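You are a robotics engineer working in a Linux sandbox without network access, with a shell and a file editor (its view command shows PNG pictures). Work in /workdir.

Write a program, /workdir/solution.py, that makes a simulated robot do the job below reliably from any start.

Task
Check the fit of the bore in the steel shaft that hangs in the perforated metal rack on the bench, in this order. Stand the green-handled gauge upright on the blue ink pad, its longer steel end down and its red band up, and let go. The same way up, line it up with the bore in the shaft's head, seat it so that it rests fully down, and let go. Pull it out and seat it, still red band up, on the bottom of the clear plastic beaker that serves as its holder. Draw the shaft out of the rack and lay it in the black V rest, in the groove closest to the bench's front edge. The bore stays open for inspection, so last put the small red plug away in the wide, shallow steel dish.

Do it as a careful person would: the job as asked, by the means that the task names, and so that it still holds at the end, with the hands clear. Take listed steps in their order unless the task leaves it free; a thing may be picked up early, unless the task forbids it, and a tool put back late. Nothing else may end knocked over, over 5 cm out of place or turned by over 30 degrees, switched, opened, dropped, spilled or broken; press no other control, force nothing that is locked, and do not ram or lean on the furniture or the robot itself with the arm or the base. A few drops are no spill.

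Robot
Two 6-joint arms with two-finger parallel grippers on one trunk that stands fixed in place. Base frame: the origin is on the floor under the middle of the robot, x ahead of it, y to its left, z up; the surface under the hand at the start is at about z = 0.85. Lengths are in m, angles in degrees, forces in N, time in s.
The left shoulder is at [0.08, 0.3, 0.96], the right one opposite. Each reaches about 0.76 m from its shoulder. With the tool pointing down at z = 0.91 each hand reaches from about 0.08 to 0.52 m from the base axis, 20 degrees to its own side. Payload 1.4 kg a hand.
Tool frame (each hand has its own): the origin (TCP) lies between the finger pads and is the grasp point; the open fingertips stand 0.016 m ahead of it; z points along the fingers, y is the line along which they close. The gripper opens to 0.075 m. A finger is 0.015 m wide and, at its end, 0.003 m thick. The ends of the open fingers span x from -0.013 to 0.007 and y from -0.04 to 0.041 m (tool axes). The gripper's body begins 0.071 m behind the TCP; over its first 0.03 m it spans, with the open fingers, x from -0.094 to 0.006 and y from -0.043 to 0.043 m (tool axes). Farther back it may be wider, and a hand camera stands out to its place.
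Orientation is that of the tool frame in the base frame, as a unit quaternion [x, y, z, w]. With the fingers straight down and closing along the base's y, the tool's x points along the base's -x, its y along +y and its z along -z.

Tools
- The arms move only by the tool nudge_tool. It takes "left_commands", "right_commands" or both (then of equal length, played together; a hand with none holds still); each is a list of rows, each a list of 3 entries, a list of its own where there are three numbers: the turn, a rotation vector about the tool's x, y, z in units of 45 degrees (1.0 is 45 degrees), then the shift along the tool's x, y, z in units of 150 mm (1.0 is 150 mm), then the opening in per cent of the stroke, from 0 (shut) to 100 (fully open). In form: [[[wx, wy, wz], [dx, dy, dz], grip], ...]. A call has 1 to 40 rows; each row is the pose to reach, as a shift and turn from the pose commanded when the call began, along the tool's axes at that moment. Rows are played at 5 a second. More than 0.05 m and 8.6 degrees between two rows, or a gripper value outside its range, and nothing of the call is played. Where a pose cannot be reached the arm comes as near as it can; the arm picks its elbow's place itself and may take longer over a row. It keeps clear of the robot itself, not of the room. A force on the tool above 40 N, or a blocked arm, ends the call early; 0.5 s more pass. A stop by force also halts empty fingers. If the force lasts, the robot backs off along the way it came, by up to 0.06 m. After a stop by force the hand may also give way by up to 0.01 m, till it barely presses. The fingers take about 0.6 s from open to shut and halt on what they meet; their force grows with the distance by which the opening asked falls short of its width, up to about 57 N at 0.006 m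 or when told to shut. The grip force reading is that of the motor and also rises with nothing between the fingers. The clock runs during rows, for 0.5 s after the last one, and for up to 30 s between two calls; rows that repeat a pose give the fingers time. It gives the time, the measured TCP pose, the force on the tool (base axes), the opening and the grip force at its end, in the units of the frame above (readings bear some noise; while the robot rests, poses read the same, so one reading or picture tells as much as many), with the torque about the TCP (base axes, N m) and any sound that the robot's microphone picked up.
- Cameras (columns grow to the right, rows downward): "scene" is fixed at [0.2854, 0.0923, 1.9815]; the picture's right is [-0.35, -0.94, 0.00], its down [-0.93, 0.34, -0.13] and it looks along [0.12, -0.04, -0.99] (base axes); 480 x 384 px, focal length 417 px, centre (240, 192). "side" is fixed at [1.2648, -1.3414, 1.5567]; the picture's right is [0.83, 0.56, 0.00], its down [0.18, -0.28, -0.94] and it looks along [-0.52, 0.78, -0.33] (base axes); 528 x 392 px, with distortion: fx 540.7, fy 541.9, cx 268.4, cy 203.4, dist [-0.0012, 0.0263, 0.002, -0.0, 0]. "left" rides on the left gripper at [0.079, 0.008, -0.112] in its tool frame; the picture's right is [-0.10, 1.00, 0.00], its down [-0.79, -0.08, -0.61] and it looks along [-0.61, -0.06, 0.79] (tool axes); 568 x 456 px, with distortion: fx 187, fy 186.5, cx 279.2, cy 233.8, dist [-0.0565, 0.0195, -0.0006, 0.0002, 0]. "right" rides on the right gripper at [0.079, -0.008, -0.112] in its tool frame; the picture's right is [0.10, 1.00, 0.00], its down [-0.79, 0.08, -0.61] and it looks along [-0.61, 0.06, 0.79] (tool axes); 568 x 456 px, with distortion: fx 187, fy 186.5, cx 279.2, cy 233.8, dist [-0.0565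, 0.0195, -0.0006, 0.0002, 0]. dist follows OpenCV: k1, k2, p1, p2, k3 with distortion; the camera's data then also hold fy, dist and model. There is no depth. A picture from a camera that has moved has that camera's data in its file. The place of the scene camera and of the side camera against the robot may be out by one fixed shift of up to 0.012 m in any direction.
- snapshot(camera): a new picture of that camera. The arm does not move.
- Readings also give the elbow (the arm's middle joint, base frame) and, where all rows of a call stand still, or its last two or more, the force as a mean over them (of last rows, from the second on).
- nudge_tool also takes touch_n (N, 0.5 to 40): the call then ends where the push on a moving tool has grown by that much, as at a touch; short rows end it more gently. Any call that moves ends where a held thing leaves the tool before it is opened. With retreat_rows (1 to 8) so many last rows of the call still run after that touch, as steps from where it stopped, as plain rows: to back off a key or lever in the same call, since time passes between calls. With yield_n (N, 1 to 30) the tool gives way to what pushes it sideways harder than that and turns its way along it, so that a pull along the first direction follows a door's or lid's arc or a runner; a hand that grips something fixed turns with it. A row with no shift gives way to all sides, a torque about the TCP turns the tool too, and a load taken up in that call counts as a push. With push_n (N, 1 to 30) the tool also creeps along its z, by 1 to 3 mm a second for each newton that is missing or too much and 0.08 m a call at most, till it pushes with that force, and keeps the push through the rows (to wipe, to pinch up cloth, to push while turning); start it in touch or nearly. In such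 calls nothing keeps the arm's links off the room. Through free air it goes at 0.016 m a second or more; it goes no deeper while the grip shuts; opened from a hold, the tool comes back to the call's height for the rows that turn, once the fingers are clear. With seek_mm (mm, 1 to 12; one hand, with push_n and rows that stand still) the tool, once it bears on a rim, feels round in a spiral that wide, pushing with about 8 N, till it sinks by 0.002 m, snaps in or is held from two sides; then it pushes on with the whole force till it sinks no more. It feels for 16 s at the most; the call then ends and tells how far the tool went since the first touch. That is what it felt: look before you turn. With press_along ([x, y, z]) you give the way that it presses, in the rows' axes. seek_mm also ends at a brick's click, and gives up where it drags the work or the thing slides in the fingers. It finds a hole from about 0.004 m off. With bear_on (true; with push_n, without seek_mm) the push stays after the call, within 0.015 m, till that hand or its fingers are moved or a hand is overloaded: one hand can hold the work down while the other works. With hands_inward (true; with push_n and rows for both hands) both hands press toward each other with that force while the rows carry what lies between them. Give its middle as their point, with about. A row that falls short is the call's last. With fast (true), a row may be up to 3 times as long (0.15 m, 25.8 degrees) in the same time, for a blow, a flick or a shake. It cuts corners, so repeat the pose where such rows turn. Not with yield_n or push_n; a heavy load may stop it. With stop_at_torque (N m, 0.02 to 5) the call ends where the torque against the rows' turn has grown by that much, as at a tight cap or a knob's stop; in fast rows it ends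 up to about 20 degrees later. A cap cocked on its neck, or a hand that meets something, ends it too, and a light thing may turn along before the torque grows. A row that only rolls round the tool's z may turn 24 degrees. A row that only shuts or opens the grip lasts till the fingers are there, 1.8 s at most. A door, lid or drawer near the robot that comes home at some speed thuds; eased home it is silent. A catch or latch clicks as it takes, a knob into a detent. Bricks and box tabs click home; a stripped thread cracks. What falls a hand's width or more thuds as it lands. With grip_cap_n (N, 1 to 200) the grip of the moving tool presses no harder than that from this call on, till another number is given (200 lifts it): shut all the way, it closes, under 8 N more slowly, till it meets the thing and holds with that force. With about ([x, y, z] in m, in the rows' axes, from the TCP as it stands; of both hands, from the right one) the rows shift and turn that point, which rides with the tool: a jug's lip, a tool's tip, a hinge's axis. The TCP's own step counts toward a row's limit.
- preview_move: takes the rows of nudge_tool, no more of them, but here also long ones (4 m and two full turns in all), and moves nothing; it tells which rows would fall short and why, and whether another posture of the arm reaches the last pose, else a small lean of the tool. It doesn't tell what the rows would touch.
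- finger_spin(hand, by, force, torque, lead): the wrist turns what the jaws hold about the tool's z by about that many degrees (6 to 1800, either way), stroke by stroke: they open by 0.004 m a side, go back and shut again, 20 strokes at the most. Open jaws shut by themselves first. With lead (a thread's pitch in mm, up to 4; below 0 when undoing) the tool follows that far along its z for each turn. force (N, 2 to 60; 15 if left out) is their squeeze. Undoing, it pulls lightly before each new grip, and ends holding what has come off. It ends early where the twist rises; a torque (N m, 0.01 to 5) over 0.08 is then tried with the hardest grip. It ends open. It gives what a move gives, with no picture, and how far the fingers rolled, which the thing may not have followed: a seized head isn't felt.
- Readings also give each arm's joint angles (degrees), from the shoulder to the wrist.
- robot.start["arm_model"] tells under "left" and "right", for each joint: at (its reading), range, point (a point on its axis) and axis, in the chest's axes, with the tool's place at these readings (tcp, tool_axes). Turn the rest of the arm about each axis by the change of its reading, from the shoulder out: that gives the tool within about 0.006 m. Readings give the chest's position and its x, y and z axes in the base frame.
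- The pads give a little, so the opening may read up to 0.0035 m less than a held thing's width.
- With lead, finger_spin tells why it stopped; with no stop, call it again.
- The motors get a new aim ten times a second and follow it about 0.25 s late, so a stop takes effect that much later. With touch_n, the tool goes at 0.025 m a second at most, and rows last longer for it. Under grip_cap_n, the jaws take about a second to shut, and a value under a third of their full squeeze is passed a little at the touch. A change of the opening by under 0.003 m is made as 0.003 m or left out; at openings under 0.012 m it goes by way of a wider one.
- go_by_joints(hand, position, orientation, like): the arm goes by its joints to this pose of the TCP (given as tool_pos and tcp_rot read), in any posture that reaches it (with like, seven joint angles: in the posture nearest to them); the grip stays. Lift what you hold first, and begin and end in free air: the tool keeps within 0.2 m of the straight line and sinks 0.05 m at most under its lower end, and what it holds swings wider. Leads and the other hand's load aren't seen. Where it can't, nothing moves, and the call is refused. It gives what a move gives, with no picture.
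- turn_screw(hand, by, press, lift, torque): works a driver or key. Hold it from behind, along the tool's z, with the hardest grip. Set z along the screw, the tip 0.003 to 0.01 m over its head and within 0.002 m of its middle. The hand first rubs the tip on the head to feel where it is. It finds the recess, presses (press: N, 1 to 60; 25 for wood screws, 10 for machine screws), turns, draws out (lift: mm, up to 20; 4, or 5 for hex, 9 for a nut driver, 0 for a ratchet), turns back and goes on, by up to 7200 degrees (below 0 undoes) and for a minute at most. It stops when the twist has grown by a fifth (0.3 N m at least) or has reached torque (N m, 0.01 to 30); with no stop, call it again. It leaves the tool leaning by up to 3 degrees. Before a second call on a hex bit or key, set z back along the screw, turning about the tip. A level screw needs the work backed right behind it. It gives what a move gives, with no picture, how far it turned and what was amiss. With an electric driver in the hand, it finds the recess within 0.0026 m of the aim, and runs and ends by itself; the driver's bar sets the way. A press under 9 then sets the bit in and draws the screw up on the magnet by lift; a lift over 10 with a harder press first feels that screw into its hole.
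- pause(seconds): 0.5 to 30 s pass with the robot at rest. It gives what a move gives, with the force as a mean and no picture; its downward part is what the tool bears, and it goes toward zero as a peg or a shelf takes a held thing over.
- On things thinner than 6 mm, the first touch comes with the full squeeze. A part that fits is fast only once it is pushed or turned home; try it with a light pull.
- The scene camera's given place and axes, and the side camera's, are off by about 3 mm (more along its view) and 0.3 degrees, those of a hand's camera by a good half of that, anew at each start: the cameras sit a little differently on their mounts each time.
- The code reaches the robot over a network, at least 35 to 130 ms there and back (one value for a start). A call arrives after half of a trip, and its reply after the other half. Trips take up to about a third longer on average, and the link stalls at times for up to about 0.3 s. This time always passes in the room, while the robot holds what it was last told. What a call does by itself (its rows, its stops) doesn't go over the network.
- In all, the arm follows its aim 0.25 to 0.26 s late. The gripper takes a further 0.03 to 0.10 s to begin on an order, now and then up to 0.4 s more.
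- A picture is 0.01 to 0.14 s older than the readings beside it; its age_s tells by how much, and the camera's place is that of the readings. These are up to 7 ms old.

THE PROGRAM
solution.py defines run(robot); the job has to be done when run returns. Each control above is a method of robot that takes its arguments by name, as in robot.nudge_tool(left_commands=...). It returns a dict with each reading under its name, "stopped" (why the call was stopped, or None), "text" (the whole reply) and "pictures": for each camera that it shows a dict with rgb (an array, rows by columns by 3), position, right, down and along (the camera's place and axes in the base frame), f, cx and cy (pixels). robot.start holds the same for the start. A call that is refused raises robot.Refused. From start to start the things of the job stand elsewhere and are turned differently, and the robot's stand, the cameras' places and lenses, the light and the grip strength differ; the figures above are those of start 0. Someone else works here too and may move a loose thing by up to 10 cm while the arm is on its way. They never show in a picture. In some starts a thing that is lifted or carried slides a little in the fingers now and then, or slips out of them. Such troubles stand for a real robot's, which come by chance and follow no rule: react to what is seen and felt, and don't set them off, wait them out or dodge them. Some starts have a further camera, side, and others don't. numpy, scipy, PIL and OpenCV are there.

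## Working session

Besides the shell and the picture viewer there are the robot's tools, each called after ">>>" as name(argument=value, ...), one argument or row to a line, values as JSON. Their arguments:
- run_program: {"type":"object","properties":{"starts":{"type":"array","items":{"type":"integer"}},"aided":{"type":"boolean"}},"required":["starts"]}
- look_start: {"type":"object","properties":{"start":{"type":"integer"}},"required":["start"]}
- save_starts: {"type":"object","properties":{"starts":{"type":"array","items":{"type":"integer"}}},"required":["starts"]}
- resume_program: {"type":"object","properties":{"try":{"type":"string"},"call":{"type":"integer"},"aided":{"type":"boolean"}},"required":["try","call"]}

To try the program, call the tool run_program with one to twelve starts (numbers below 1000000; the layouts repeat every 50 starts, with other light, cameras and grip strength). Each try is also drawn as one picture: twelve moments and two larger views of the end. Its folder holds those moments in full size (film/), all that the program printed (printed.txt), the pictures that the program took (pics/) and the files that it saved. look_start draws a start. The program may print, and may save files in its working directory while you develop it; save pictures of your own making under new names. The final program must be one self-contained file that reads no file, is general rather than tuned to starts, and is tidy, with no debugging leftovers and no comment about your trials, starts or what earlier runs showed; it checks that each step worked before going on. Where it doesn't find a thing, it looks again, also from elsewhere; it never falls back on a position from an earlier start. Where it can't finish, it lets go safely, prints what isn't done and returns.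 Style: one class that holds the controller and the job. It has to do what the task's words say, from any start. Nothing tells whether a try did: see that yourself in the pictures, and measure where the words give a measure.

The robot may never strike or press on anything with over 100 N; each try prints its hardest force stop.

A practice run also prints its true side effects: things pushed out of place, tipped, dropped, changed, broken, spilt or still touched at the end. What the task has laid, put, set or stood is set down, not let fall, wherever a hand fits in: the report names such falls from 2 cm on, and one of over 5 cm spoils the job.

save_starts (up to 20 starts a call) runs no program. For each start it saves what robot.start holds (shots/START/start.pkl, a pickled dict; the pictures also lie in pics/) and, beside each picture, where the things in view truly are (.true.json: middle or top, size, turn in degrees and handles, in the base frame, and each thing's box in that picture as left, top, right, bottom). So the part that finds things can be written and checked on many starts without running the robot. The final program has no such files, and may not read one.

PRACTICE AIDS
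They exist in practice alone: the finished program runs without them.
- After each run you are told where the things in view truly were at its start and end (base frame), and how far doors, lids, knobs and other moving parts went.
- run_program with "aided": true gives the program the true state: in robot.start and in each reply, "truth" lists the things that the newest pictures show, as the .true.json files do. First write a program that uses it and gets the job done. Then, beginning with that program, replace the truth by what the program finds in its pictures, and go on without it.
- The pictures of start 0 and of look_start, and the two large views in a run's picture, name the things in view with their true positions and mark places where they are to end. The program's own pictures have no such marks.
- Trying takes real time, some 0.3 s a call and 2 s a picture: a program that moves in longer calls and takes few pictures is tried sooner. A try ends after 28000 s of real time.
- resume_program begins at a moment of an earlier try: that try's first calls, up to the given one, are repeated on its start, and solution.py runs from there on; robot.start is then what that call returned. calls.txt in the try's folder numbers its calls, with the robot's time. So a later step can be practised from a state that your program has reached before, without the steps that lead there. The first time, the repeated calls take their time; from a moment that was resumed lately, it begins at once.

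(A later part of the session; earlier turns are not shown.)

>>> run_program(
  starts=[0,3],
  aided=true,
)

```text
start 0: the program ran to its end; ended at 735 s after 346 calls; force stops 0; side effects: none; picture: runs/025_start0/film.png
truly, at the start (base frame, m): green plug gauge middle [0.447, 0.03, 0.863], turned -90.0 degrees; ink pad top [0.459, -0.286, 0.864], turned -101.0 degrees; shaft bore at A4 top [0.65, 0.082, 0.999], turned -90.0 degrees; beaker top [0.373, -0.048, 0.854], turned -59.0 degrees; steel shaft middle [0.65, 0.082, 0.948], turned -16.0 degrees; black V rest front groove top [0.61, -0.25, 0.868], turned -90.0 degrees; red bore plug middle [0.457, 0.109, 0.867], turned 150.0 degrees; steel parts dish middle [0.42, 0.237, 0.871], turned 101.0 degrees; ink pad middle [0.495, -0.293, 0.858], turned -101.0 degrees; right bench drawer middle [0.483, -0.379, 0.74], slid to 0.0 (shut 0.0, open 0.34); plastic beaker middle [0.373, -0.048, 0.893], turned -59.0 degrees; left bench drawer middle [0.483, 0.52, 0.74], slid to 0.0 (shut 0.0, open 0.34); leak tester start button middle [0.61, 0.578, 0.886], slid to -0.0 (shut 0.0, open 0.004); leak tester power switch middle [0.607, 0.627, 0.879], turned to 0.0 degrees (shut 0.0, open 90.0); route card middle [0.66, -0.6, 0.85], turned -86.0 degrees
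truly, at the end (base frame, m): green plug gauge middle [0.474, -0.055, 0.918], turned -170.0 degrees; ink pad top [0.459, -0.286, 0.864], turned -101.0 degrees; shaft bore at A4 top [0.65, 0.082, 0.999], turned -92.0 degrees; beaker top [0.373, -0.048, 0.854], turned -59.0 degrees; steel shaft middle [0.65, 0.082, 0.948], turned -18.0 degrees; black V rest front groove top [0.61, -0.25, 0.868], turned -90.0 degrees; red bore plug middle [0.457, 0.109, 0.867], turned 150.0 degrees; steel parts dish middle [0.42, 0.237, 0.871], turned 101.0 degrees; leak tester start button middle [0.61, 0.578, 0.886], slid to -0.0 (shut 0.0, open 0.004); leak tester power switch middle [0.607, 0.627, 0.879], turned to 0.0 degrees (shut 0.0, open 90.0)
truly, parts that move: right bench drawer slides from 0 (shut) to 340 (open) mm: 0 at the start, 0 to 0 on the way, 0 at the end; left bench drawer slides from 0 (shut) to 340 (open) mm: 0 at the start, 0 to 0 on the way, 0 at the end; leak tester start button slides from 0 (shut) to 4 (open) mm: -0 at the start, -0 to -0 on the way, -0 at the end; leak tester power switch turns from 0 (shut) to 90 (open) degrees: 0 at the start, 0 to 0 on the way, 0 at the end; clamp wedge bolt slides from 0 (shut) to 72 (open) mm: 0 at the start, 0 to 0 on the way, 0 at the end; red sealing clamp turns from 0 (shut) to 100 (open) degrees: 100 at the start, 100 to 100 on the way, 100 at the end

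start 3: the program ran to its end; ended at 1343 s after 871 calls; force stops 0; side effects: plug gauge is still touched; picture: runs/025_start3/film.png
truly, at the start (base frame, m): green plug gauge middle [0.447, -0.07, 0.863], turned -90.0 degrees; ink pad top [0.377, -0.42, 0.864], turned -74.0 degrees; shaft bore at A4 top [0.65, -0.018, 0.999], turned -90.0 degrees; beaker top [0.352, -0.235, 0.854], turned 178.0 degrees; steel shaft middle [0.65, -0.018, 0.948], turned -16.0 degrees; black V rest front groove top [0.61, -0.35, 0.868], turned -90.0 degrees; red bore plug middle [0.432, 0.012, 0.867], turned 112.0 degrees; steel parts dish middle [0.399, 0.203, 0.871], turned 21.0 degrees; plastic beaker middle [0.352, -0.235, 0.893], turned 178.0 degrees; ink pad middle [0.412, -0.41, 0.858], turned -74.0 degrees; left bench drawer middle [0.483, 0.42, 0.74], slid to 0.0 (shut 0.0, open 0.34); right bench drawer middle [0.483, -0.479, 0.74], slid to 0.0 (shut 0.0, open 0.34); leak tester start button middle [0.61, 0.478, 0.886], slid to -0.0 (shut 0.0, open 0.004); leak tester power switch middle [0.607, 0.527, 0.879], turned to 0.0 degrees (shut 0.0, open 90.0)
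truly, at the end (base frame, m): green plug gauge middle [0.494, -0.384, 1.102], turned 158.0 degrees; ink pad top [0.377, -0.42, 0.864], turned -74.0 degrees; shaft bore at A4 top [0.65, -0.018, 0.999], turned -91.0 degrees; beaker top [0.352, -0.235, 0.854], turned 178.0 degrees; steel shaft middle [0.65, -0.018, 0.948], turned -17.0 degrees; black V rest front groove top [0.61, -0.35, 0.868], turned -90.0 degrees; red bore plug middle [0.432, 0.012, 0.867], turned 112.0 degrees; steel parts dish middle [0.399, 0.203, 0.871], turned 21.0 degrees; ink pad middle [0.412, -0.41, 0.858], turned -74.0 degrees; plastic beaker middle [0.352, -0.235, 0.893], turned 178.0 degrees; right bench drawer middle [0.483, -0.479, 0.74], slid to 0.0 (shut 0.0, open 0.34); leak tester power switch middle [0.607, 0.527, 0.879], turned to 0.0 degrees (shut 0.0, open 90.0); leak tester start button middle [0.61, 0.478, 0.886], slid to -0.0 (shut 0.0, open 0.004)
truly, parts that move: left bench drawer slides from 0 (shut) to 340 (open) mm: 0 at the start, 0 to 0 on the way, 0 at the end; right bench drawer slides from 0 (shut) to 340 (open) mm: 0 at the start, 0 to 0 on the way, 0 at the end; leak tester start button slides from 0 (shut) to 4 (open) mm: -0 at the start, -0 to -0 on the way, -0 at the end; leak tester power switch turns from 0 (shut) to 90 (open) degrees: 0 at the start, 0 to 0 on the way, 0 at the end; laser marker door turns from 0 (shut) to 115 (open) degrees: 0 at the start, 0 to 0 on the way, 0 at the end; clamp wedge bolt slides from 0 (shut) to 72 (open) mm: 0 at the start, 0 to 0 on the way, 0 at the end; red sealing clamp turns from 0 (shut) to 100 (open) degrees: 100 at the start, 100 to 100 on the way, 100 at the end
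```

```bash
cd /workdir; dev/ls_ 025
```

```text
#### 025_start0 #346 t735.0
 locate pad True [467. -282. 850.] err [0.5 -0.5 0.] tilt 0.0 true None bench q [0.66 0.66 0.3 0.25] n 4 2s
 locate beaker True [380. -45. 850.] err [-0.4 -0.9 0.] tilt 0.0 true 0 bench q [0.45 0.12 0. 0.] n 4 2s
 locate dish True [430. 244. 850.] err [2.1 2.4 0.] tilt 0.0 true 0 bench q [0.51 0.42 0.27 0.23] n 4 2s
 locate rest True [618. -246. 850.] err [0.9 -0.1 0.] tilt 0.0 true None bench q [0.56 0.52 0.4 0.39] n 4 1s
 locate shaft True [658. 86. 858.] err [0.4 -0.7 0.] tilt 0.0 true 0 rack q [0.34 0.16] n 2 3s
 locate gauge True [523. 35. 864.] err [0.3 0.5 0.7] tilt 90.0 true 90 bench q [0.43 0.32 0.3 0.15] n 4 3s
 locate plug True [464. 114. 850.] err [-0.3 1.2 0.] tilt 0.0 true 0 bench q [0.67 0.67 0.67 0.66] n 4 1s
PLAN gauge pad r:bench g 77 l 150 p 60 q5 19 q6 48 | r:pad g 77 l 150 p 30 q5 58 q6 -82 1.7s
 track gauge [9] True q 0.51 moved [-1.8 3.2 -0.3] [-0.04 0.] err [-1.4 3.7 0.4] tilt 90.0 true 90
PLAN gauge pad r:pad g 75 l 150 p 30 q5 -61 q6 85 0.7s
 track pad [10, 11] True q 0.65 moved [1.4 0.6 -0.] [-0. -0.] err [1.9 0.2 0.] tilt 0.0 true None
 track gauge [10, 11] True q 0.41 moved [3.4 -1. -2.] [1.41 0.56] err [-2.7 -0.5 0.9] tilt 1.3 true 0
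 track gauge [12, 13] True q 0.42 moved [-0.6 1.1 -2.6] [-0. -0.] err [-2.7 1.2 -2.1] tilt 0.0 true 0
PLAN gauge bore l:pad g128 l 0 p 0 q5 29 q6 1 | l:bore g128 l 0 p -0 q5 2 q6 1 1.3s
 track gauge [14] True q 0.51 moved [2.2 -2.7 4.6] [-0. -0.] err [-0.5 -1.4 5.1] tilt 0.0 true 0
PLAN gauge bore l:bore g128 l 0 p -0 q5 2 q6 1 0.6s
 track shaft [15] False q 0.00 moved [0. 0. 0.] [0. 0.] err [0.4 -0.7 0.] tilt 0.0 true 0
 track shaft [16] True q 0.47 moved [0.1 -0.8 2.4] [0.02 0.] err [0.5 -1.5 2.4] tilt 0.0 true 0
 track shaft [17] True q 0.44 moved [6.5 2.3 0.3] [-0.01 0.01] err [6.9 1.7 0.3] tilt 0.0 true 0
 track gauge [16, 17] True q 0.42 moved [0.2 -4.3 -3.4] [-0.4 0.53] err [-0.7 -2.3 -2.7] tilt 1.0 true 1
 track gauge [18, 19] True q 0.58 moved [2.4 3.1 1.2] [0. 0.] err [2.8 2.4 1.7] tilt 0.0 true 0
PLAN gauge beaker l:bore g127 l 10 p 10 q5 3 q6 2 | l:beaker g127 l 10 p 10 q5 27 q6 6 1.0s
 track gauge [20] True q 0.71 moved [-0.6 -3.3 0.1] [0. 0.] err [2.2 -0.9 0.6] tilt 0.0 true 0
PLAN gauge beaker l:beaker g128 l 10 p 10 q5 27 q6 7 0.7s
 track beaker [21, 22] False q 0.13 moved [0. 0. 0.] [0. 0.] err [-0.4 -0.9 0.] tilt 0.0 true 0
Setback: the beaker isn't where it was.
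 locate pad True [468. -282. 850.] err [1.3 -0.4 0.] tilt 0.0 true None bench q [0.75] n 1 0s
 locate beaker True [382. -45. 850.] err [2. -1.4 0.] tilt 0.0 true 0 bench q [0.46] n 1 0s
 locate dish True [429. 241. 850.] err [1.4 -0.2 0.] tilt 0.0 true 0 bench q [0.41] n 1 0s
 locate rest True [620. -245. 850.] err [2.2 0.3 0.] tilt 0.0 true None bench q [0.55] n 1 0s
 locate shaft True [657. 86. 858.] err [-0.1 0.2 0.] tilt 0.0 true 0 rack q [0.27 0.27 0.25 0.16] n 10 5s
 locate plug True [465. 114. 850.] err [0.4 0.7 0.] tilt 0.0 true 0 bench q [0.66] n 1 0s
PLAN gauge beaker l:beaker g128 l 10 p 10 q5 27 q6 7 0.8s
 track beaker [26, 27] False q 0.01 moved [0. 0. 0.] [0. 0.] err [2. -1.4 0.] tilt 0.0 true 0
Setback: the beaker isn't where it was.
 locate pad True [468. -282. 850.] err [1.5 -0.8 0.] tilt 0.0 true None bench q [0.71] n 1 0s
 locate beaker True [383. -44. 850.] err [2.7 -0.4 0.] tilt 0.0 true 0 bench q [0.49] n 1 0s
 locate dish True [428. 241. 850.] err [0.9 0.1 0.] tilt 0.0 true 0 bench q [0.42] n 1 0s
 locate rest True [619. -246. 850.] err [1.6 -0. 0.] tilt 0.0 true None bench q [0.57] n 1 0s
 locate shaft True [658. 86. 858.] err [0.5 0.2 0.] tilt 0.0 true 0 rack q [0.34] n 1 0s
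 locate plug True [465. 114. 850.] err [0.8 0.2 0.] tilt 0.0 true 0 bench q [0.67] n 1 0s
PLAN gauge beaker l:beaker g128 l 10 p 10 q5 27 q6 7 0.7s
 track beaker [32, 33] False q 0.02 moved [0. 0. 0.] [0. 0.] err [2.7 -0.4 0.] tilt 0.0 true 0
Setback: the beaker isn't where it was.
 locate pad True [468. -283. 850.] err [1.7 -1.1 0.] tilt 0.0 true None bench q [0.66] n 1 0s
 locate beaker True [383. -46. 850.] err [2.4 -2. 0.] tilt 0.0 true 0 bench q [0.47] n 1 0s
 locate dish True [429. 240. 850.] err [1.3 -1.2 0.] tilt 0.0 true 0 bench q [0.41] n 1 0s
 locate rest True [618. -246. 850.] err [-0. 0.2 0.] tilt 0.0 true None bench q [0.58] n 1 0s
 locate shaft True [658. 86. 858.] err [0.1 0.1 0.] tilt 0.0 true 0 rack q [0.29 0.29 0.22 0.17] n 10 6s
 locate plug True [466. 114. 850.] err [1. 0.3 0.] tilt 0.0 true 0 bench q [0.69] n 1 0s
PLAN gauge beaker l:beaker g128 l 10 p 10 q5 27 q6 7 0.7s
 track beaker [38, 39] False q 0.05 moved [0. 0. 0.] [0. 0.] err [2.4 -2. 0.] tilt 0.0 true 0
Setback: the beaker isn't where it was.
 locate pad True [468. -282. 850.] err [1.7 -0.6 0.] tilt 0.0 true None bench q [0.7] n 1 0s
 locate beaker True [383. -46. 850.] err [2.5 -2.1 0.] tilt 0.0 true 0 bench q [0.47] n 1 0s
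 locate dish True [429. 239. 850.] err [1.5 -1.9 0.] tilt 0.0 true 0 bench q [0.4 0.4 0.39 0.05] n 5 1s
 locate rest True [617. -246. 850.] err [-0.3 -0.2 0.] tilt 0.0 true None bench q [0.58] n 1 0s
 locate shaft True [657. 86. 858.] err [-0.4 -0.1 0.] tilt 0.0 true 0 rack q [0.33] n 1 0s
 locate plug True [466. 114. 850.] err [1.1 0.5 0.] tilt 0.0 true 0 bench q [0.69] n 1 0s
PLAN gauge beaker l:beaker g128 l 10 p 10 q5 27 q6 7 0.7s
 track beaker [44, 45] False q 0.12 moved [0. 0. 0.] [0. 0.] err [2.5 -2.1 0.] tilt 0.0 true 0
Setback: the beaker isn't where it was.
 locate pad True [468. -282. 850.] err [1.5 -0.5 0.] tilt 0.0 true None bench q [0.69] n 1 0s
 locate beaker True [382. -46. 850.] err [2. -1.9 0.] tilt 0.0 true 0 bench q [0.48] n 1 0s
 locate dish True [428. 241. 850.] err [0.8 -0.7 0.] tilt 0.0 true 0 bench q [0.41] n 1 0s
 locate rest True [617. -245. 850.] err [-0.3 0.3 0.] tilt 0.0 true None bench q [0.58] n 1 0s
 locate shaft True [657. 86. 858.] err [-0.2 -0. 0.] tilt 0.0 true 0 rack q [0.3 0.3 0.26 0.14] n 10 6s
 locate plug True [466. 114. 850.] err [1.3 0.4 0.] tilt 0.0 true 0 bench q [0.68] n 1 0s
PLAN gauge beaker l:beaker g128 l 10 p 10 q5 27 q6 7 0.7s
 track beaker [50, 51] False q 0.02 moved [0. 0. 0.] [0. 0.] err [2. -1.9 0.] tilt 0.0 true 0
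Setback: the beaker isn't where it was.
 locate pad True [468. -281. 850.] err [1.6 0.3 0.] tilt 0.0 true None bench q [0.74] n 1 0s
 locate beaker True [383. -44. 850.] err [2.8 -0.5 0.] tilt 0.0 true 0 bench q [0.47] n 1 0s
 locate dish True [429. 240. 850.] err [1.6 -1.4 0.] tilt 0.0 true 0 bench q [0.42] n 1 0s
 locate rest True [618. -245. 850.] err [0.4 0.3 0.] tilt 0.0 true None bench q [0.54] n 1 0s
 locate shaft True [657. 86. 858.] err [-0.2 -0.4 0.] tilt 0.0 true 0 rack q [0.28 0.28 0.25 0.24] n 10 5s
 locate plug True [466. 113. 850.] err [1.4 -0.3 0.] tilt 0.0 true 0 bench q [0.64] n 1 0s
PLAN gauge beaker l:beaker g128 l 10 p 10 q5 27 q6 7 0.6s
 track beaker [56, 57] False q 0.12 moved [0. 0. 0.] [0. 0.] err [2.8 -0.5 0.] tilt 0.0 true 0
Setback: the beaker isn't where it was.
 locate pad True [468. -282. 850.] err [1.8 -0.3 0.] tilt 0.0 true None bench q [0.71] n 1 0s
 locate beaker True [384. -44. 850.] err [3. -0.1 0.] tilt 0.0 true 0 bench q [0.48] n 1 0s
 locate dish True [429. 240. 850.] err [1.5 -0.9 0.] tilt 0.0 true 0 bench q [0.41] n 1 0s
 locate rest True [619. -245. 850.] err [1.2 0.3 0.] tilt 0.0 true None bench q [0.53] n 1 0s
 locate shaft True [657. 86. 858.] err [-0.6 -0.1 0.] tilt 0.0 true 0 rack q [0.26 0.26 0.21 0.15] n 10 5s
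 locate plug True [466. 113. 850.] err [1.2 -0.3 0.] tilt 0.0 true 0 bench q [0.67] n 1 0s
PLAN gauge beaker l:beaker g128 l 10 p 10 q5 27 q6 7 0.6s
 track beaker [62, 63] False q 0.10 moved [0. 0. 0.] [0. 0.] err [3. -0.1 0.] tilt 0.0 true 0
Setback: the beaker isn't where it was.
 locate pad True [468. -282. 850.] err [1.4 0.1 0.] tilt 0.0 true None bench q [0.74] n 1 0s
 locate beaker True [383. -44. 850.] err [2.7 -0. 0.] tilt 0.0 true 0 bench q [0.48] n 1 0s
 locate dish True [429. 240. 850.] err [1.7 -1.5 0.] tilt 0.0 true 0 bench q [0.41] n 1 0s
 locate rest True [617. -246. 850.] err [-0.3 -0.1 0.] tilt 0.0 true None bench q [0.54] n 1 0s
 locate shaft True [657. 86. 858.] err [-0.1 -0. 0.] tilt 0.0 true 0 rack q [0.28 0.28 0.21 0.18] n 10 6s
 locate plug True [465. 113. 850.] err [0.8 -0.4 0.] tilt 0.0 true 0 bench q [0.65] n 1 0s
PLAN gauge beaker l:beaker g128 l 10 p 10 q5 27 q6 7 0.7s
 track beaker [68, 69] False q 0.04 moved [0. 0. 0.] [0. 0.] err [2.7 -0. 0.] tilt 0.0 true 0
Setback: the beaker isn't where it was.
 locate pad True [468. -282. 850.] err [1.9 -0.1 0.] tilt 0.0 true None bench q [0.7] n 1 0s
 locate beaker True [384. -44. 850.] err [3.4 -0.1 0.] tilt 0.0 true 0 bench q [0.47] n 1 0s
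 locate dish True [429. 240. 850.] err [1.6 -1.3 0.] tilt 0.0 true 0 bench q [0.42] n 1 0s
 locate rest True [617. -245. 850.] err [-0.2 0.5 0.] tilt 0.0 true None bench q [0.53] n 1 0s
 locate shaft True [657. 85. 858.] err [-0.6 -1. 0.] tilt 0.0 true 0 rack q [0.29 0.29 0.23 0.18] n 10 6s
 locate plug True [466. 113. 850.] err [1.1 -0.4 0.] tilt 0.0 true 0 bench q [0.68] n 1 0s
PLAN gauge beaker l:beaker g128 l 10 p 10 q5 27 q6 7 0.7s
 track beaker [74, 75] False q 0.06 moved [0. 0. 0.] [0. 0.] err [3.4 -0.1 0.] tilt 0.0 true 0
Setback: the beaker isn't where it was.
 locate pad True [466. -279. 850.] err [-0.2 2.3 0.] tilt 0.0 true None bench q [0.7] n 1 0s
 locate beaker True [381. -43. 850.] err [0.7 1. 0.] tilt 0.0 true 0 bench q [0.45] n 1 0s
 locate dish True [429. 240. 850.] err [1.3 -1.1 0.] tilt 0.0 true 0 bench q [0.42] n 1 0s
 locate rest True [620. -246. 850.] err [2.5 0.1 0.] tilt 0.0 true None bench q [0.56] n 1 0s
 locate shaft True [657. 86. 858.] err [-0.2 -0.2 0.] tilt 0.0 true 0 rack q [0.3 0.3 0.2 0.14] n 10 6s
 locate plug True [464. 113. 850.] err [-0.1 0. 0.] tilt 0.0 true 0 bench q [0.64] n 1 0s
PLAN gauge beaker l:beaker g128 l 10 p 10 q5 27 q6 7 0.7s
 track beaker [80, 81] False q 0.13 moved [0. 0. 0.] [0. 0.] err [0.7 1. 0.] tilt 0.0 true 0
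Setback: the beaker isn't where it was.
 locate pad True [468. -281. 850.] err [1.9 0.3 0.] tilt 0.0 true None bench q [0.74] n 1 0s
 locate beaker True [383. -44. 850.] err [2.5 -0.2 0.] tilt 0.0 true 0 bench q [0.46] n 1 0s
 locate dish True [429. 240. 850.] err [1.3 -0.8 0.] tilt 0.0 true 0 bench q [0.42] n 1 0s
 locate rest True [619. -246. 850.] err [1.6 0. 0.] tilt 0.0 true None bench q [0.56] n 1 0s
 locate shaft True [657. 86. 858.] err [-0.9 -0.3 0.] tilt 0.0 true 0 rack q [0.27 0.27 0.24 0.15] n 10 6s
 locate plug True [465. 114. 850.] err [0.6 0.2 0.] tilt 0.0 true 0 bench q [0.66] n 1 0s
PLAN gauge beaker l:beaker g128 l 10 p 10 q5 27 q6 7 0.8s
 track beaker [86, 87] False q 0.01 moved [0. 0. 0.] [0. 0.] err [2.5 -0.2 0.] tilt 0.0 true 0
Setback: the beaker isn't where it was.
 track gauge [88, 89] True q 0.56 moved [-2.8 2. 1.] [0.43 0.57] err [-0.1 -1.5 4.2] tilt 0.9 true 0
 track gauge [90, 91] True q 0.49 moved [2.3 -1.3 3.5] [-0. -0.] err [0.8 -0.6 4.] tilt 0.0 true 0
Not done: seat the gauge in the beaker.
Not done: lay the shaft in the V rest's front groove.
Not done: put the plug in the dish.
#### 025_start3 #871 t1343.5
 locate pad True [381. -417. 850.] err [-1.3 -1.7 0.] tilt 0.0 true None bench q [0.48 0.28 0.12 0.12] n 4 1s
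 locate beaker True [359. -229. 850.] err [1.8 1.6 0.] tilt 0.0 true 0 bench q [0.4 0.18 0.16 0.] n 4 2s
 locate dish True [406. 208. 850.] err [1.6 0.9 0.] tilt 0.0 true 0 bench q [0.5 0.44 0.32 0.24] n 4 2s
 locate rest True [616. -346. 850.] err [0.8 -0.1 0.] tilt 0.0 true None bench q [0.53 0.44 0.42 0.39] n 4 1s
 locate shaft True [656. -13. 858.] err [0.6 0.6 0.] tilt 0.0 true 0 rack q [0.33 0.17] n 2 3s
 locate gauge True [521. -67. 864.] err [0.5 -0.8 0.7] tilt 90.0 true 90 bench q [0.43 0.43 0.42 0.32] n 4 2s
 locate plug True [438. 16. 850.] err [0.9 -0.6 0.] tilt 0.0 true 0 bench q [0.7 0.65 0.62 0.11] n 4 1s
PLAN gauge pad r:bench g 77 l 150 p 60 q5 15 q6 33 | r:pad g 77 l 150 p 30 q5 -62 q6 92 1.4s
 track gauge [8] True q 0.49 moved [-0.9 3.2 -0.6] [0.51 -0.] err [-0.3 1.8 0.1] tilt 90.0 true 90
PLAN gauge pad r:pad g 75 l 150 p 30 q5 -62 q6 92 0.4s
 track pad [9, 10] True q 0.67 moved [1.7 0.5 0.] [-0. -0.] err [0.4 -1.1 0.] tilt 0.0 true None
 track gauge [9, 10] True q 0.45 moved [-0.7 0.7 -0.8] [-0.09 0.71] err [-0.5 1.8 3.9] tilt 0.6 true 1
 track gauge [11, 12] True q 0.45 moved [1.9 -0.5 1.3] [0. 0.] err [0.3 2.4 1.8] tilt 0.0 true 0
PLAN gauge bore r:pad g 82 l 10 p 10 q5 56 q6 18 | r:bore g 82 l 10 p 10 q5 1 q6 3 1.0s
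 track gauge [13] True q 0.55 moved [-0.6 -0.4 -1.8] [0. -0.] err [-0.4 2. -1.3] tilt 0.0 true 0
PLAN gauge bore r:bore g 82 l 10 p 10 q5 2 q6 2 0.5s
 track shaft [14] True q 0.45 moved [-0.9 -1.2 3.] [-0. -0.] err [-0.3 -0.6 3.] tilt 0.0 true 0
 track shaft [15] True q 0.46 moved [-0.6 -1.6 3.] [-0. -0.01] err [-0. -1. 3.] tilt 0.0 true 0
 track shaft [16] True q 0.43 moved [0.7 0.8 -0.] [-0.01 -0.01] err [1.3 1.5 -0.] tilt 0.0 true 0
 track gauge [14, 15, 16] True q 0.39 moved [-0.6 -0.1 -2.9] [0.23 -1.23] err [1.8 -0.3 -1.4] tilt 1.8 true 0
Setback: the gauge doesn't go down.
 locate pad False q [0.08 0.06 0.05 0.04] n 5 1s
 locate beaker True [356. -232. 850.] err [-1.5 -1. 0.] tilt 0.0 true 0 bench q [0.42] n 1 0s
 locate dish True [404. 209. 850.] err [0. 1.9 0.] tilt 0.0 true 0 bench q [0.48] n 1 0s
 locate rest True [613. -347. 850.] err [-1.9 -1.2 0.] tilt 0.0 true None bench q [0.56] n 1 0s
 locate shaft True [657. -16. 858.] err [1.8 -2. 0.] tilt 0.0 true 0 rack q [0.33] n 1 0s
 locate plug True [438. 16. 850.] err [0.7 -0. 0.] tilt 0.0 true 0 bench q [0.71] n 1 0s
PLAN gauge bore r:bore g 85 l 10 p 8 q5 1 q6 2 0.5s
 track shaft [21] True q 0.38 moved [-0.9 2.1 2.6] [0. -0.] err [0.9 0.1 2.6] tilt 0.0 true 0
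 track shaft [22] True q 0.47 moved [-1.6 2.8 3.2] [-0.02 -0.01] err [0.2 0.8 3.2] tilt 0.0 true 0
 track shaft [23] True q 0.46 moved [-1.3 1.5 0.7] [-0.01 0.01] err [0.5 -0.5 0.7] tilt 0.0 true 0
 track gauge [21, 22, 23] True q 0.43 moved [1.5 -2.6 0.] [0.98 1.48] err [1.8 -1.6 -1.6] tilt 1.7 true 1
Setback: the gauge doesn't go down.
 locate pad False q [0.08 0.05 0.05 0.04] n 5 1s
 locate beaker True [354. -232. 850.] err [-2.7 -1.6 0.] tilt 0.0 true 0 bench q [0.36] n 1 0s
 locate dish True [405. 208. 850.] err [0.6 1. 0.] tilt 0.0 true 0 bench q [0.5] n 1 0s
 locate rest True [613. -347. 850.] err [-1.6 -1.6 0.] tilt 0.0 true None bench q [0.64] n 1 0s
 locate shaft True [657. -17. 858.] err [2.2 -3.6 0.] tilt 0.0 true 0 rack q [0.31 0.31 0.2 0.17] n 10 5s
 locate plug True [438. 16. 850.] err [0.7 -0.8 0.] tilt 0.0 true 0 bench q [0.69] n 1 0s
PLAN gauge bore r:bore g 86 l 10 p 10 q5 1 q6 4 0.4s
 track shaft [28] True q 0.41 moved [-3.1 2.9 3.5] [-0. -0.01] err [-0.9 -0.7 3.5] tilt 0.0 true 0
 track shaft [29] True q 0.49 moved [-2.5 4.5 2.9] [-0.02 -0.01] err [-0.4 0.9 2.9] tilt 0.0 true 0
 track shaft [30] True q 0.45 moved [-3.2 3.8 0.9] [0. -0.01] err [-1. 0.2 0.9] tilt 0.0 true 0
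 track gauge [28, 29, 30] True q 0.44 moved [0.5 -1.6 -0.1] [-0.54 0.13] err [2.1 -4.3 -1.2] tilt 0.5 true 1
Setback: the gauge doesn't go down.
 locate pad False q [0.07 0.05 0.04 0.04] n 5 1s
 locate beaker True [353. -233. 850.] err [-3.8 -2.1 0.] tilt 0.0 true 0 bench q [0.34 0.34 0.3 0.] n 5 1s
 locate dish True [406. 207. 850.] err [2.2 -0.3 0.] tilt 0.0 true 0 bench q [0.53] n 1 0s
 locate rest True [613. -347. 850.] err [-2. -1.5 0.] tilt 0.0 true None bench q [0.59] n 1 0s
 locate shaft True [658. -15. 858.] err [2.9 -1.6 0.] tilt 0.0 true 0 rack q [0.35] n 1 0s
 locate plug True [438. 15. 850.] err [0.5 -1.2 0.] tilt 0.0 true 0 bench q [0.69] n 1 0s
PLAN gauge bore r:bore g 85 l 10 p 10 q5 1 q6 3 0.5s
 track shaft [35] True q 0.51 moved [-2.4 1.6 2.9] [-0.01 -0.] err [0.5 -0. 2.9] tilt 0.0 true 0
 track shaft [36] True q 0.48 moved [-2.8 3.3 2.2] [-0.02 -0.01] err [0.1 1.7 2.2] tilt 0.0 true 0
 track shaft [37] True q 0.47 moved [-3.1 1.4 -0.] [-0. 0.01] err [-0.2 -0.2 -0.] tilt 0.0 true 0
 track gauge [35, 36, 37] True q 0.46 moved [0.3 2.3 0.4] [0.6 -0.14] err [2.5 -1.2 -0.9] tilt 0.9 true 1
Setback: the gauge doesn't go down.
 locate pad False q [0.24 0.21 0.19 0.14] n 5 1s
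 locate beaker True [354. -233. 850.] err [-2.9 -2.5 0.] tilt 0.0 true 0 bench q [0.34 0.34 0.26 0.23] n 5 2s
 locate dish True [405. 209. 850.] err [1.4 1.5 0.] tilt 0.0 true 0 bench q [0.53] n 1 0s
 locate rest True [614. -347. 850.] err [-1.1 -1.2 0.] tilt 0.0 true None bench q [0.6] n 1 0s
 locate shaft True [658. -16. 858.] err [2.7 -2.6 0.] tilt 0.0 true 0 rack q [0.3 0.3 0.3 0.21] n 10 7s
 locate plug True [437. 17. 850.] err [-0.4 0.6 0.] tilt 0.0 true 0 bench q [0.73] n 1 0s
PLAN gauge bore r:bore g 85 l 10 p 9 q5 1 q6 4 0.5s
 track shaft [43] True q 0.45 moved [-2.2 2.6 2.6] [-0. -0.] err [0.5 0.1 2.6] tilt 0.0 true 0
 track shaft [44] True q 0.47 moved [-3.1 4.4 1.5] [-0.01 -0.01] err [-0.3 1.8 1.5] tilt 0.0 true 0
 track shaft [45] True q 0.44 moved [2. 3.1 -2.3] [-0. 0.] err [4.8 0.6 -2.3] tilt 0.0 true 0
 track gauge [43, 44, 45] True q 0.43 moved [-0. -1.4 0.3] [0.58 -0.08] err [2.9 -2.2 -0.7] tilt 0.6 true 1
Setback: the gauge doesn't go down.
 locate pad False q [0.07 0.05 0.04 0.04] n 5 1s
 locate beaker True [356. -232. 850.] err [-0.6 -1.1 0.] tilt 0.0 true 0 bench q [0.39] n 1 0s
 locate dish True [405. 209. 850.] err [1. 1.3 0.] tilt 0.0 true 0 bench q [0.52] n 1 0s
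 locate rest True [614. -347. 850.] err [-1.2 -1.5 0.] tilt 0.0 true None bench q [0.65] n 1 0s
 locate shaft True [657. -16. 858.] err [1.9 -2.8 0.] tilt 0.0 true 0 rack q [0.3 0.3 0.22 0.2] n 10 6s
 locate plug True [437. 17. 850.] err [-0.2 0.9 0.] tilt 0.0 true 0 bench q [0.72] n 1 0s
PLAN gauge bore r:bore g 85 l 10 p 9 q5 1 q6 4 0.4s
 track shaft [51] True q 0.43 moved [-1.7 3.1 2.6] [-0.01 -0.] err [0.2 0.2 2.6] tilt 0.0 true 0
 track shaft [52] True q 0.48 moved [-2.1 4.5 1.3] [-0.01 0.] err [-0.2 1.7 1.3] tilt 0.0 true 0
 track shaft [53] True q 0.45 moved [-1.3 6. 1.] [-0.01 -0.01] err [0.6 3.1 1.] tilt 0.0 true 0
 track gauge [51, 52, 53] True q 0.42 moved [-0.4 0.4 -0.2] [-1.08 0.97] err [1.3 -2.9 -1.3] tilt 1.3 true 2
Setback: the gauge doesn't go down.
 locate pad False q [0.08 0.06 0.05 0.05] n 5 1s
 locate beaker True [354. -232. 850.] err [-2.8 -1.6 0.] tilt 0.0 true 0 bench q [0.35 0.35 0.29 0.21] n 5 2s
 locate dish True [405. 209. 850.] err [1.1 1.6 0.] tilt 0.0 true 0 bench q [0.52] n 1 0s
 locate rest True [616. -348. 850.] err [0.7 -1.8 0.] tilt 0.0 true None bench q [0.62] n 1 0s
 locate shaft True [657. -15. 858.] err [2. -1.4 0.] tilt 0.0 true 0 rack q [0.32 0.31 0.22 0.2] n 10 6s
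 locate plug True [438. 16. 850.] err [0.8 -0. 0.] tilt 0.0 true 0 bench q [0.7] n 1 0s
PLAN gauge bore r:bore g 85 l 10 p 10 q5 1 q6 3 0.5s
 track shaft [58] True q 0.49 moved [-1.7 1.6 3.] [-0.01 -0.] err [0.3 0.2 3.] tilt 0.0 true 0
 track shaft [59] True q 0.49 moved [-1.9 3.4 1.4] [-0.02 -0.] err [0.1 2. 1.4] tilt 0.0 true 0
 track shaft [60] True q 0.43 moved [-1.3 1.8 0.1] [-0.01 0.01] err [0.7 0.4 0.1] tilt 0.0 true 0
 track gauge [58, 59, 60] True q 0.46 moved [-0.1 1.3 -0.3] [1.21 -0.99] err [2.1 -0.3 -1.3] tilt 1.9 true 2
Setback: the gauge doesn't go down.
 locate pad False q [0.24 0.19 0.19 0.18] n 5 1s
 locate beaker True [355. -233. 850.] err [-2.1 -2.5 0.] tilt 0.0 true 0 bench q [0.35 0.35 0.26 0.2] n 5 1s
 locate dish True [405. 209. 850.] err [0.9 1.3 0.] tilt 0.0 true 0 bench q [0.51] n 1 0s
 locate rest True [617. -348. 850.] err [2.3 -1.9 0.] tilt 0.0 true None bench q [0.64] n 1 0s
 locate shaft True [658. -16. 858.] err [2.8 -2. 0.] tilt 0.0 true 0 rack q [0.31 0.31 0.21 0.18] n 10 6s
 locate plug True [437. 17. 850.] err [-0.1 0.8 0.] tilt 0.0 true 0 bench q [0.72] n 1 0s
PLAN gauge bore r:bore g 86 l 10 p 9 q5 0 q6 4 0.5s
 track shaft [66] True q 0.46 moved [-2.6 1.8 2.8] [-0. -0.] err [0.2 -0.2 2.8] tilt 0.0 true 0
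 track shaft [67] True q 0.47 moved [-2.5 3.8 0.9] [-0.02 -0.01] err [0.2 1.8 0.9] tilt 0.0 true 0
 track shaft [68] True q 0.45 moved [1.5 2.5 -1.8] [-0.01 0.01] err [4.3 0.5 -1.8] tilt 0.0 true 0
 track gauge [66, 67, 68] True q 0.44 moved [0.5 -0.4 0.4] [-0.12 0.07] err [2.5 -1.3 -1.4] tilt 0.4 true 2
Setback: the gauge doesn't go down.
 locate pad False q [0.07 0.03 0.03 0.02] n 5 1s
 locate beaker True [354. -233. 850.] err [-3.3 -2.1 0.] tilt 0.0 true 0 bench q [0.35 0.35 0.29 0.27] n 5 1s
 locate dish True [406. 208. 850.] err [2.1 0.2 0.] tilt 0.0 true 0 bench q [0.51] n 1 0s
 locate rest True [618. -348. 850.] err [2.5 -1.8 0.] tilt 0.0 true None bench q [0.6] n 1 0s
 locate shaft True [657. -16. 858.] err [2.2 -2.5 0.] tilt 0.0 true 0 rack q [0.31 0.31 0.2 0.18] n 10 5s
 locate plug True [438. 16. 850.] err [0.9 -0.5 0.] tilt 0.0 true 0 bench q [0.68] n 1 0s
PLAN gauge bore r:bore g 85 l 10 p 9 q5 0 q6 4 0.4s
 track shaft [73] True q 0.47 moved [-1.7 1.9 3.2] [-0. -0.] err [0.5 -0.6 3.2] tilt 0.0 true 0
 track shaft [74] True q 0.48 moved [-1.4 4.4 0.9] [-0.02 -0.] err [0.9 1.9 0.9] tilt 0.0 true 0
 track shaft [75] True q 0.47 moved [-2. 2.5 0.3] [-0.01 0.02] err [0.2 0. 0.3] tilt 0.0 true 0
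 track gauge [73, 74, 75] True q 0.45 moved [-1.1 0.6 -0.8] [-0.66 -0.23] err [1.7 -1.9 -1.4] tilt 0.6 true 2
Setback: the gauge doesn't go down.
 locate pad False q [0.05 0.04 0.03 0.] n 5 1s
 locate beaker True [354. -232. 850.] err [-3. -1.8 0.] tilt 0.0 true 0 bench q [0.37] n 1 0s
 locate dish True [406. 208. 850.] err [1.6 1.2 0.] tilt 0.0 true 0 bench q [0.53] n 1 0s
 locate rest True [618. -348. 850.] err [2.7 -1.9 0.] tilt 0.0 true None bench q [0.6] n 1 0s
 locate shaft True [657. -17. 858.] err [2.4 -3.5 0.] tilt 0.0 true 0 rack q [0.31 0.3 0.24 0.18] n 10 5s
 locate plug True [438. 16. 850.] err [1. -0.2 0.] tilt 0.0 true 0 bench q [0.69] n 1 0s
PLAN gauge bore r:bore g 86 l 10 p 9 q5 0 q6 3 0.4s
 track shaft [80] True q 0.44 moved [-1.7 3.7 2.6] [-0. -0.] err [0.7 0.3 2.6] tilt 0.0 true 0
 track shaft [81] True q 0.49 moved [-1.4 5.5 0.9] [-0.02 -0.] err [1. 2.1 0.9] tilt 0.0 true 0
 track shaft [82] True q 0.46 moved [-1.7 3.5 -0.] [-0.01 0.01] err [0.7 -0. -0.] tilt 0.0 true 0
 track gauge [80, 81, 82] True q 0.45 moved [0.8 -1.6 0.8] [0.46 0.04] err [2.2 -2.7 -1.4] tilt 0.5 true 1
Setback: the gauge doesn't go down.
 locate pad False q [0.07 0.04 0.03 0.03] n 5 1s
 locate beaker True [354. -232. 850.] err [-3.1 -1.7 0.] tilt 0.0 true 0 bench q [0.34 0.34 0.28 0.12] n 5 2s
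 locate dish True [406. 208. 850.] err [2.2 0.4 0.] tilt 0.0 true 0 bench q [0.54] n 1 0s
 locate rest True [618. -348. 850.] err [2.7 -1.8 0.] tilt 0.0 true None bench q [0.59] n 1 0s
 locate shaft True [657. -16. 858.] err [2.1 -2.3 0.] tilt 0.0 true 0 rack q [0.32] n 1 0s
 locate plug True [438. 16. 850.] err [1. -0.6 0.] tilt 0.0 true 0 bench q [0.68] n 1 0s
PLAN gauge bore r:bore g 85 l 10 p 9 q5 0 q6 4 0.5s
 track shaft [87] True q 0.43 moved [-2. 2.1 2.8] [-0.01 -0.] err [0.1 -0.1 2.8] tilt 0.0 true 0
 track shaft [88] True q 0.49 moved [-1.3 4.5 1.1] [-0.01 -0.01] err [0.8 2.3 1.1] tilt 0.0 true 0
 track shaft [89] True q 0.44 moved [-2.6 2.5 0.9] [-0. -0.] err [-0.5 0.2 0.9] tilt 0.0 true 0
 track gauge [87, 88, 89] True q 0.45 moved [-0.3 1.1 0.] [-0.26 -0.01] err [1.7 -1.8 -1.2] tilt 0.5 true 2
Setback: the gauge doesn't go down.
 locate pad False q [0.07 0.05 0.04 0.04] n 5 1s
 locate beaker True [356. -233. 850.] err [-1.5 -2.3 0.] tilt 0.0 true 0 bench q [0.35 0.35 0.28 0.24] n 5 2s
 locate dish True [405. 209. 850.] err [1. 1.3 0.] tilt 0.0 true 0 bench q [0.53] n 1 0s
 locate rest True [614. -347. 850.] err [-1.4 -1.6 0.] tilt 0.0 true None bench q [0.6] n 1 0s
 locate shaft True [658. -15. 858.] err [2.6 -1.4 0.] tilt 0.0 true 0 rack q [0.3 0.3 0.21 0.19] n 10 7s
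 locate plug True [437. 17. 850.] err [-0.3 0.8 0.] tilt 0.0 true 0 bench q [0.74] n 1 0s
PLAN gauge bore r:bore g 86 l 10 p 9 q5 0 q6 4 0.6s
 track shaft [95] True q 0.44 moved [1.7 3.3 1.7] [0. 0.] err [4.2 1.9 1.7] tilt 0.0 true 0
 track shaft [96] True q 0.48 moved [-1.6 3.9 0.7] [-0.02 -0.] err [1. 2.5 0.7] tilt 0.0 true 0
 track shaft [97] True q 0.44 moved [-1.6 2. -0.6] [-0.01 0.01] err [1. 0.6 -0.6] tilt 0.0 true 0
 track gauge [95, 96, 97] True q 0.44 moved [0.2 1.8 0.7] [0.09 -0.06] err [2.6 0.1 -0.3] tilt 0.2 true 2
Setback: the gauge doesn't go down.
Setback: there is no room to put the gauge aside.
Setback: there is no room to put the gauge aside.
Setback: there is no room to put the gauge aside.
Not done: seat the gauge in the shaft's bore.
Not done: seat the gauge in the beaker.
Not done: lay the shaft in the V rest's front groove.
Not done: put the plug in the dish.
```

```bash
cd /workdir; ls; ls src dev runs | head -100; wc -l src/*; cat solution.py
```

```text
dev
pics
runs
shots
solution.py
src
src_old
start0
v
dev:
__pycache__
build.py
cam.py
dbg.py
drive_full.py
e1.py
e2.py
e3.py
e4.py
ed.py
fit.py
job.py
kin.py
lg
lib.py
ls_
meas.py
mont.py
rackfit.py
sheet.py
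show.py
sum_plan.py
t_bore.py
t_dim.py
t_find.py
t_g.py
t_k.py
t_lag.py
t_pad.py
t_plan.py
t_rack.py
t_rest.py
t_scene.py
t_watch.py
table.py
tshow.py

runs:
004_start0
005_start0
006_start0
007_start0
007_start1
007_start3
008_start0
009_start0
010_start0
011_start12
011_start21
011_start3
011_start38
012_start21
012_start3
013_start21
013_start3
014_start0
014_start21
015_start21
016_start21
017_start21
018_start21
019_start21
020_start21
021_start21
022_start21
023_start21
024_start21
025_start0
025_start3

src:
a_geometry.py
b_things.py
c_vision.py
d_motion.py
e_survey.py
f_plan.py
g_job.py
  223 src/a_geometry.py
  149 src/b_things.py
  357 src/c_vision.py
  321 src/d_motion.py
  157 src/e_survey.py
  124 src/f_plan.py
  263 src/g_job.py
 1594 total
import sys,os; sys.path.insert(0,'/workdir/dev')
from dbg import *
import traceback
def run(robot):
    J=Dbg(robot); print({k:v for k,v in os.environ.items() if 'THREAD' in k})
    try: J.work()
    except Exception: print(traceback.format_exc())
```

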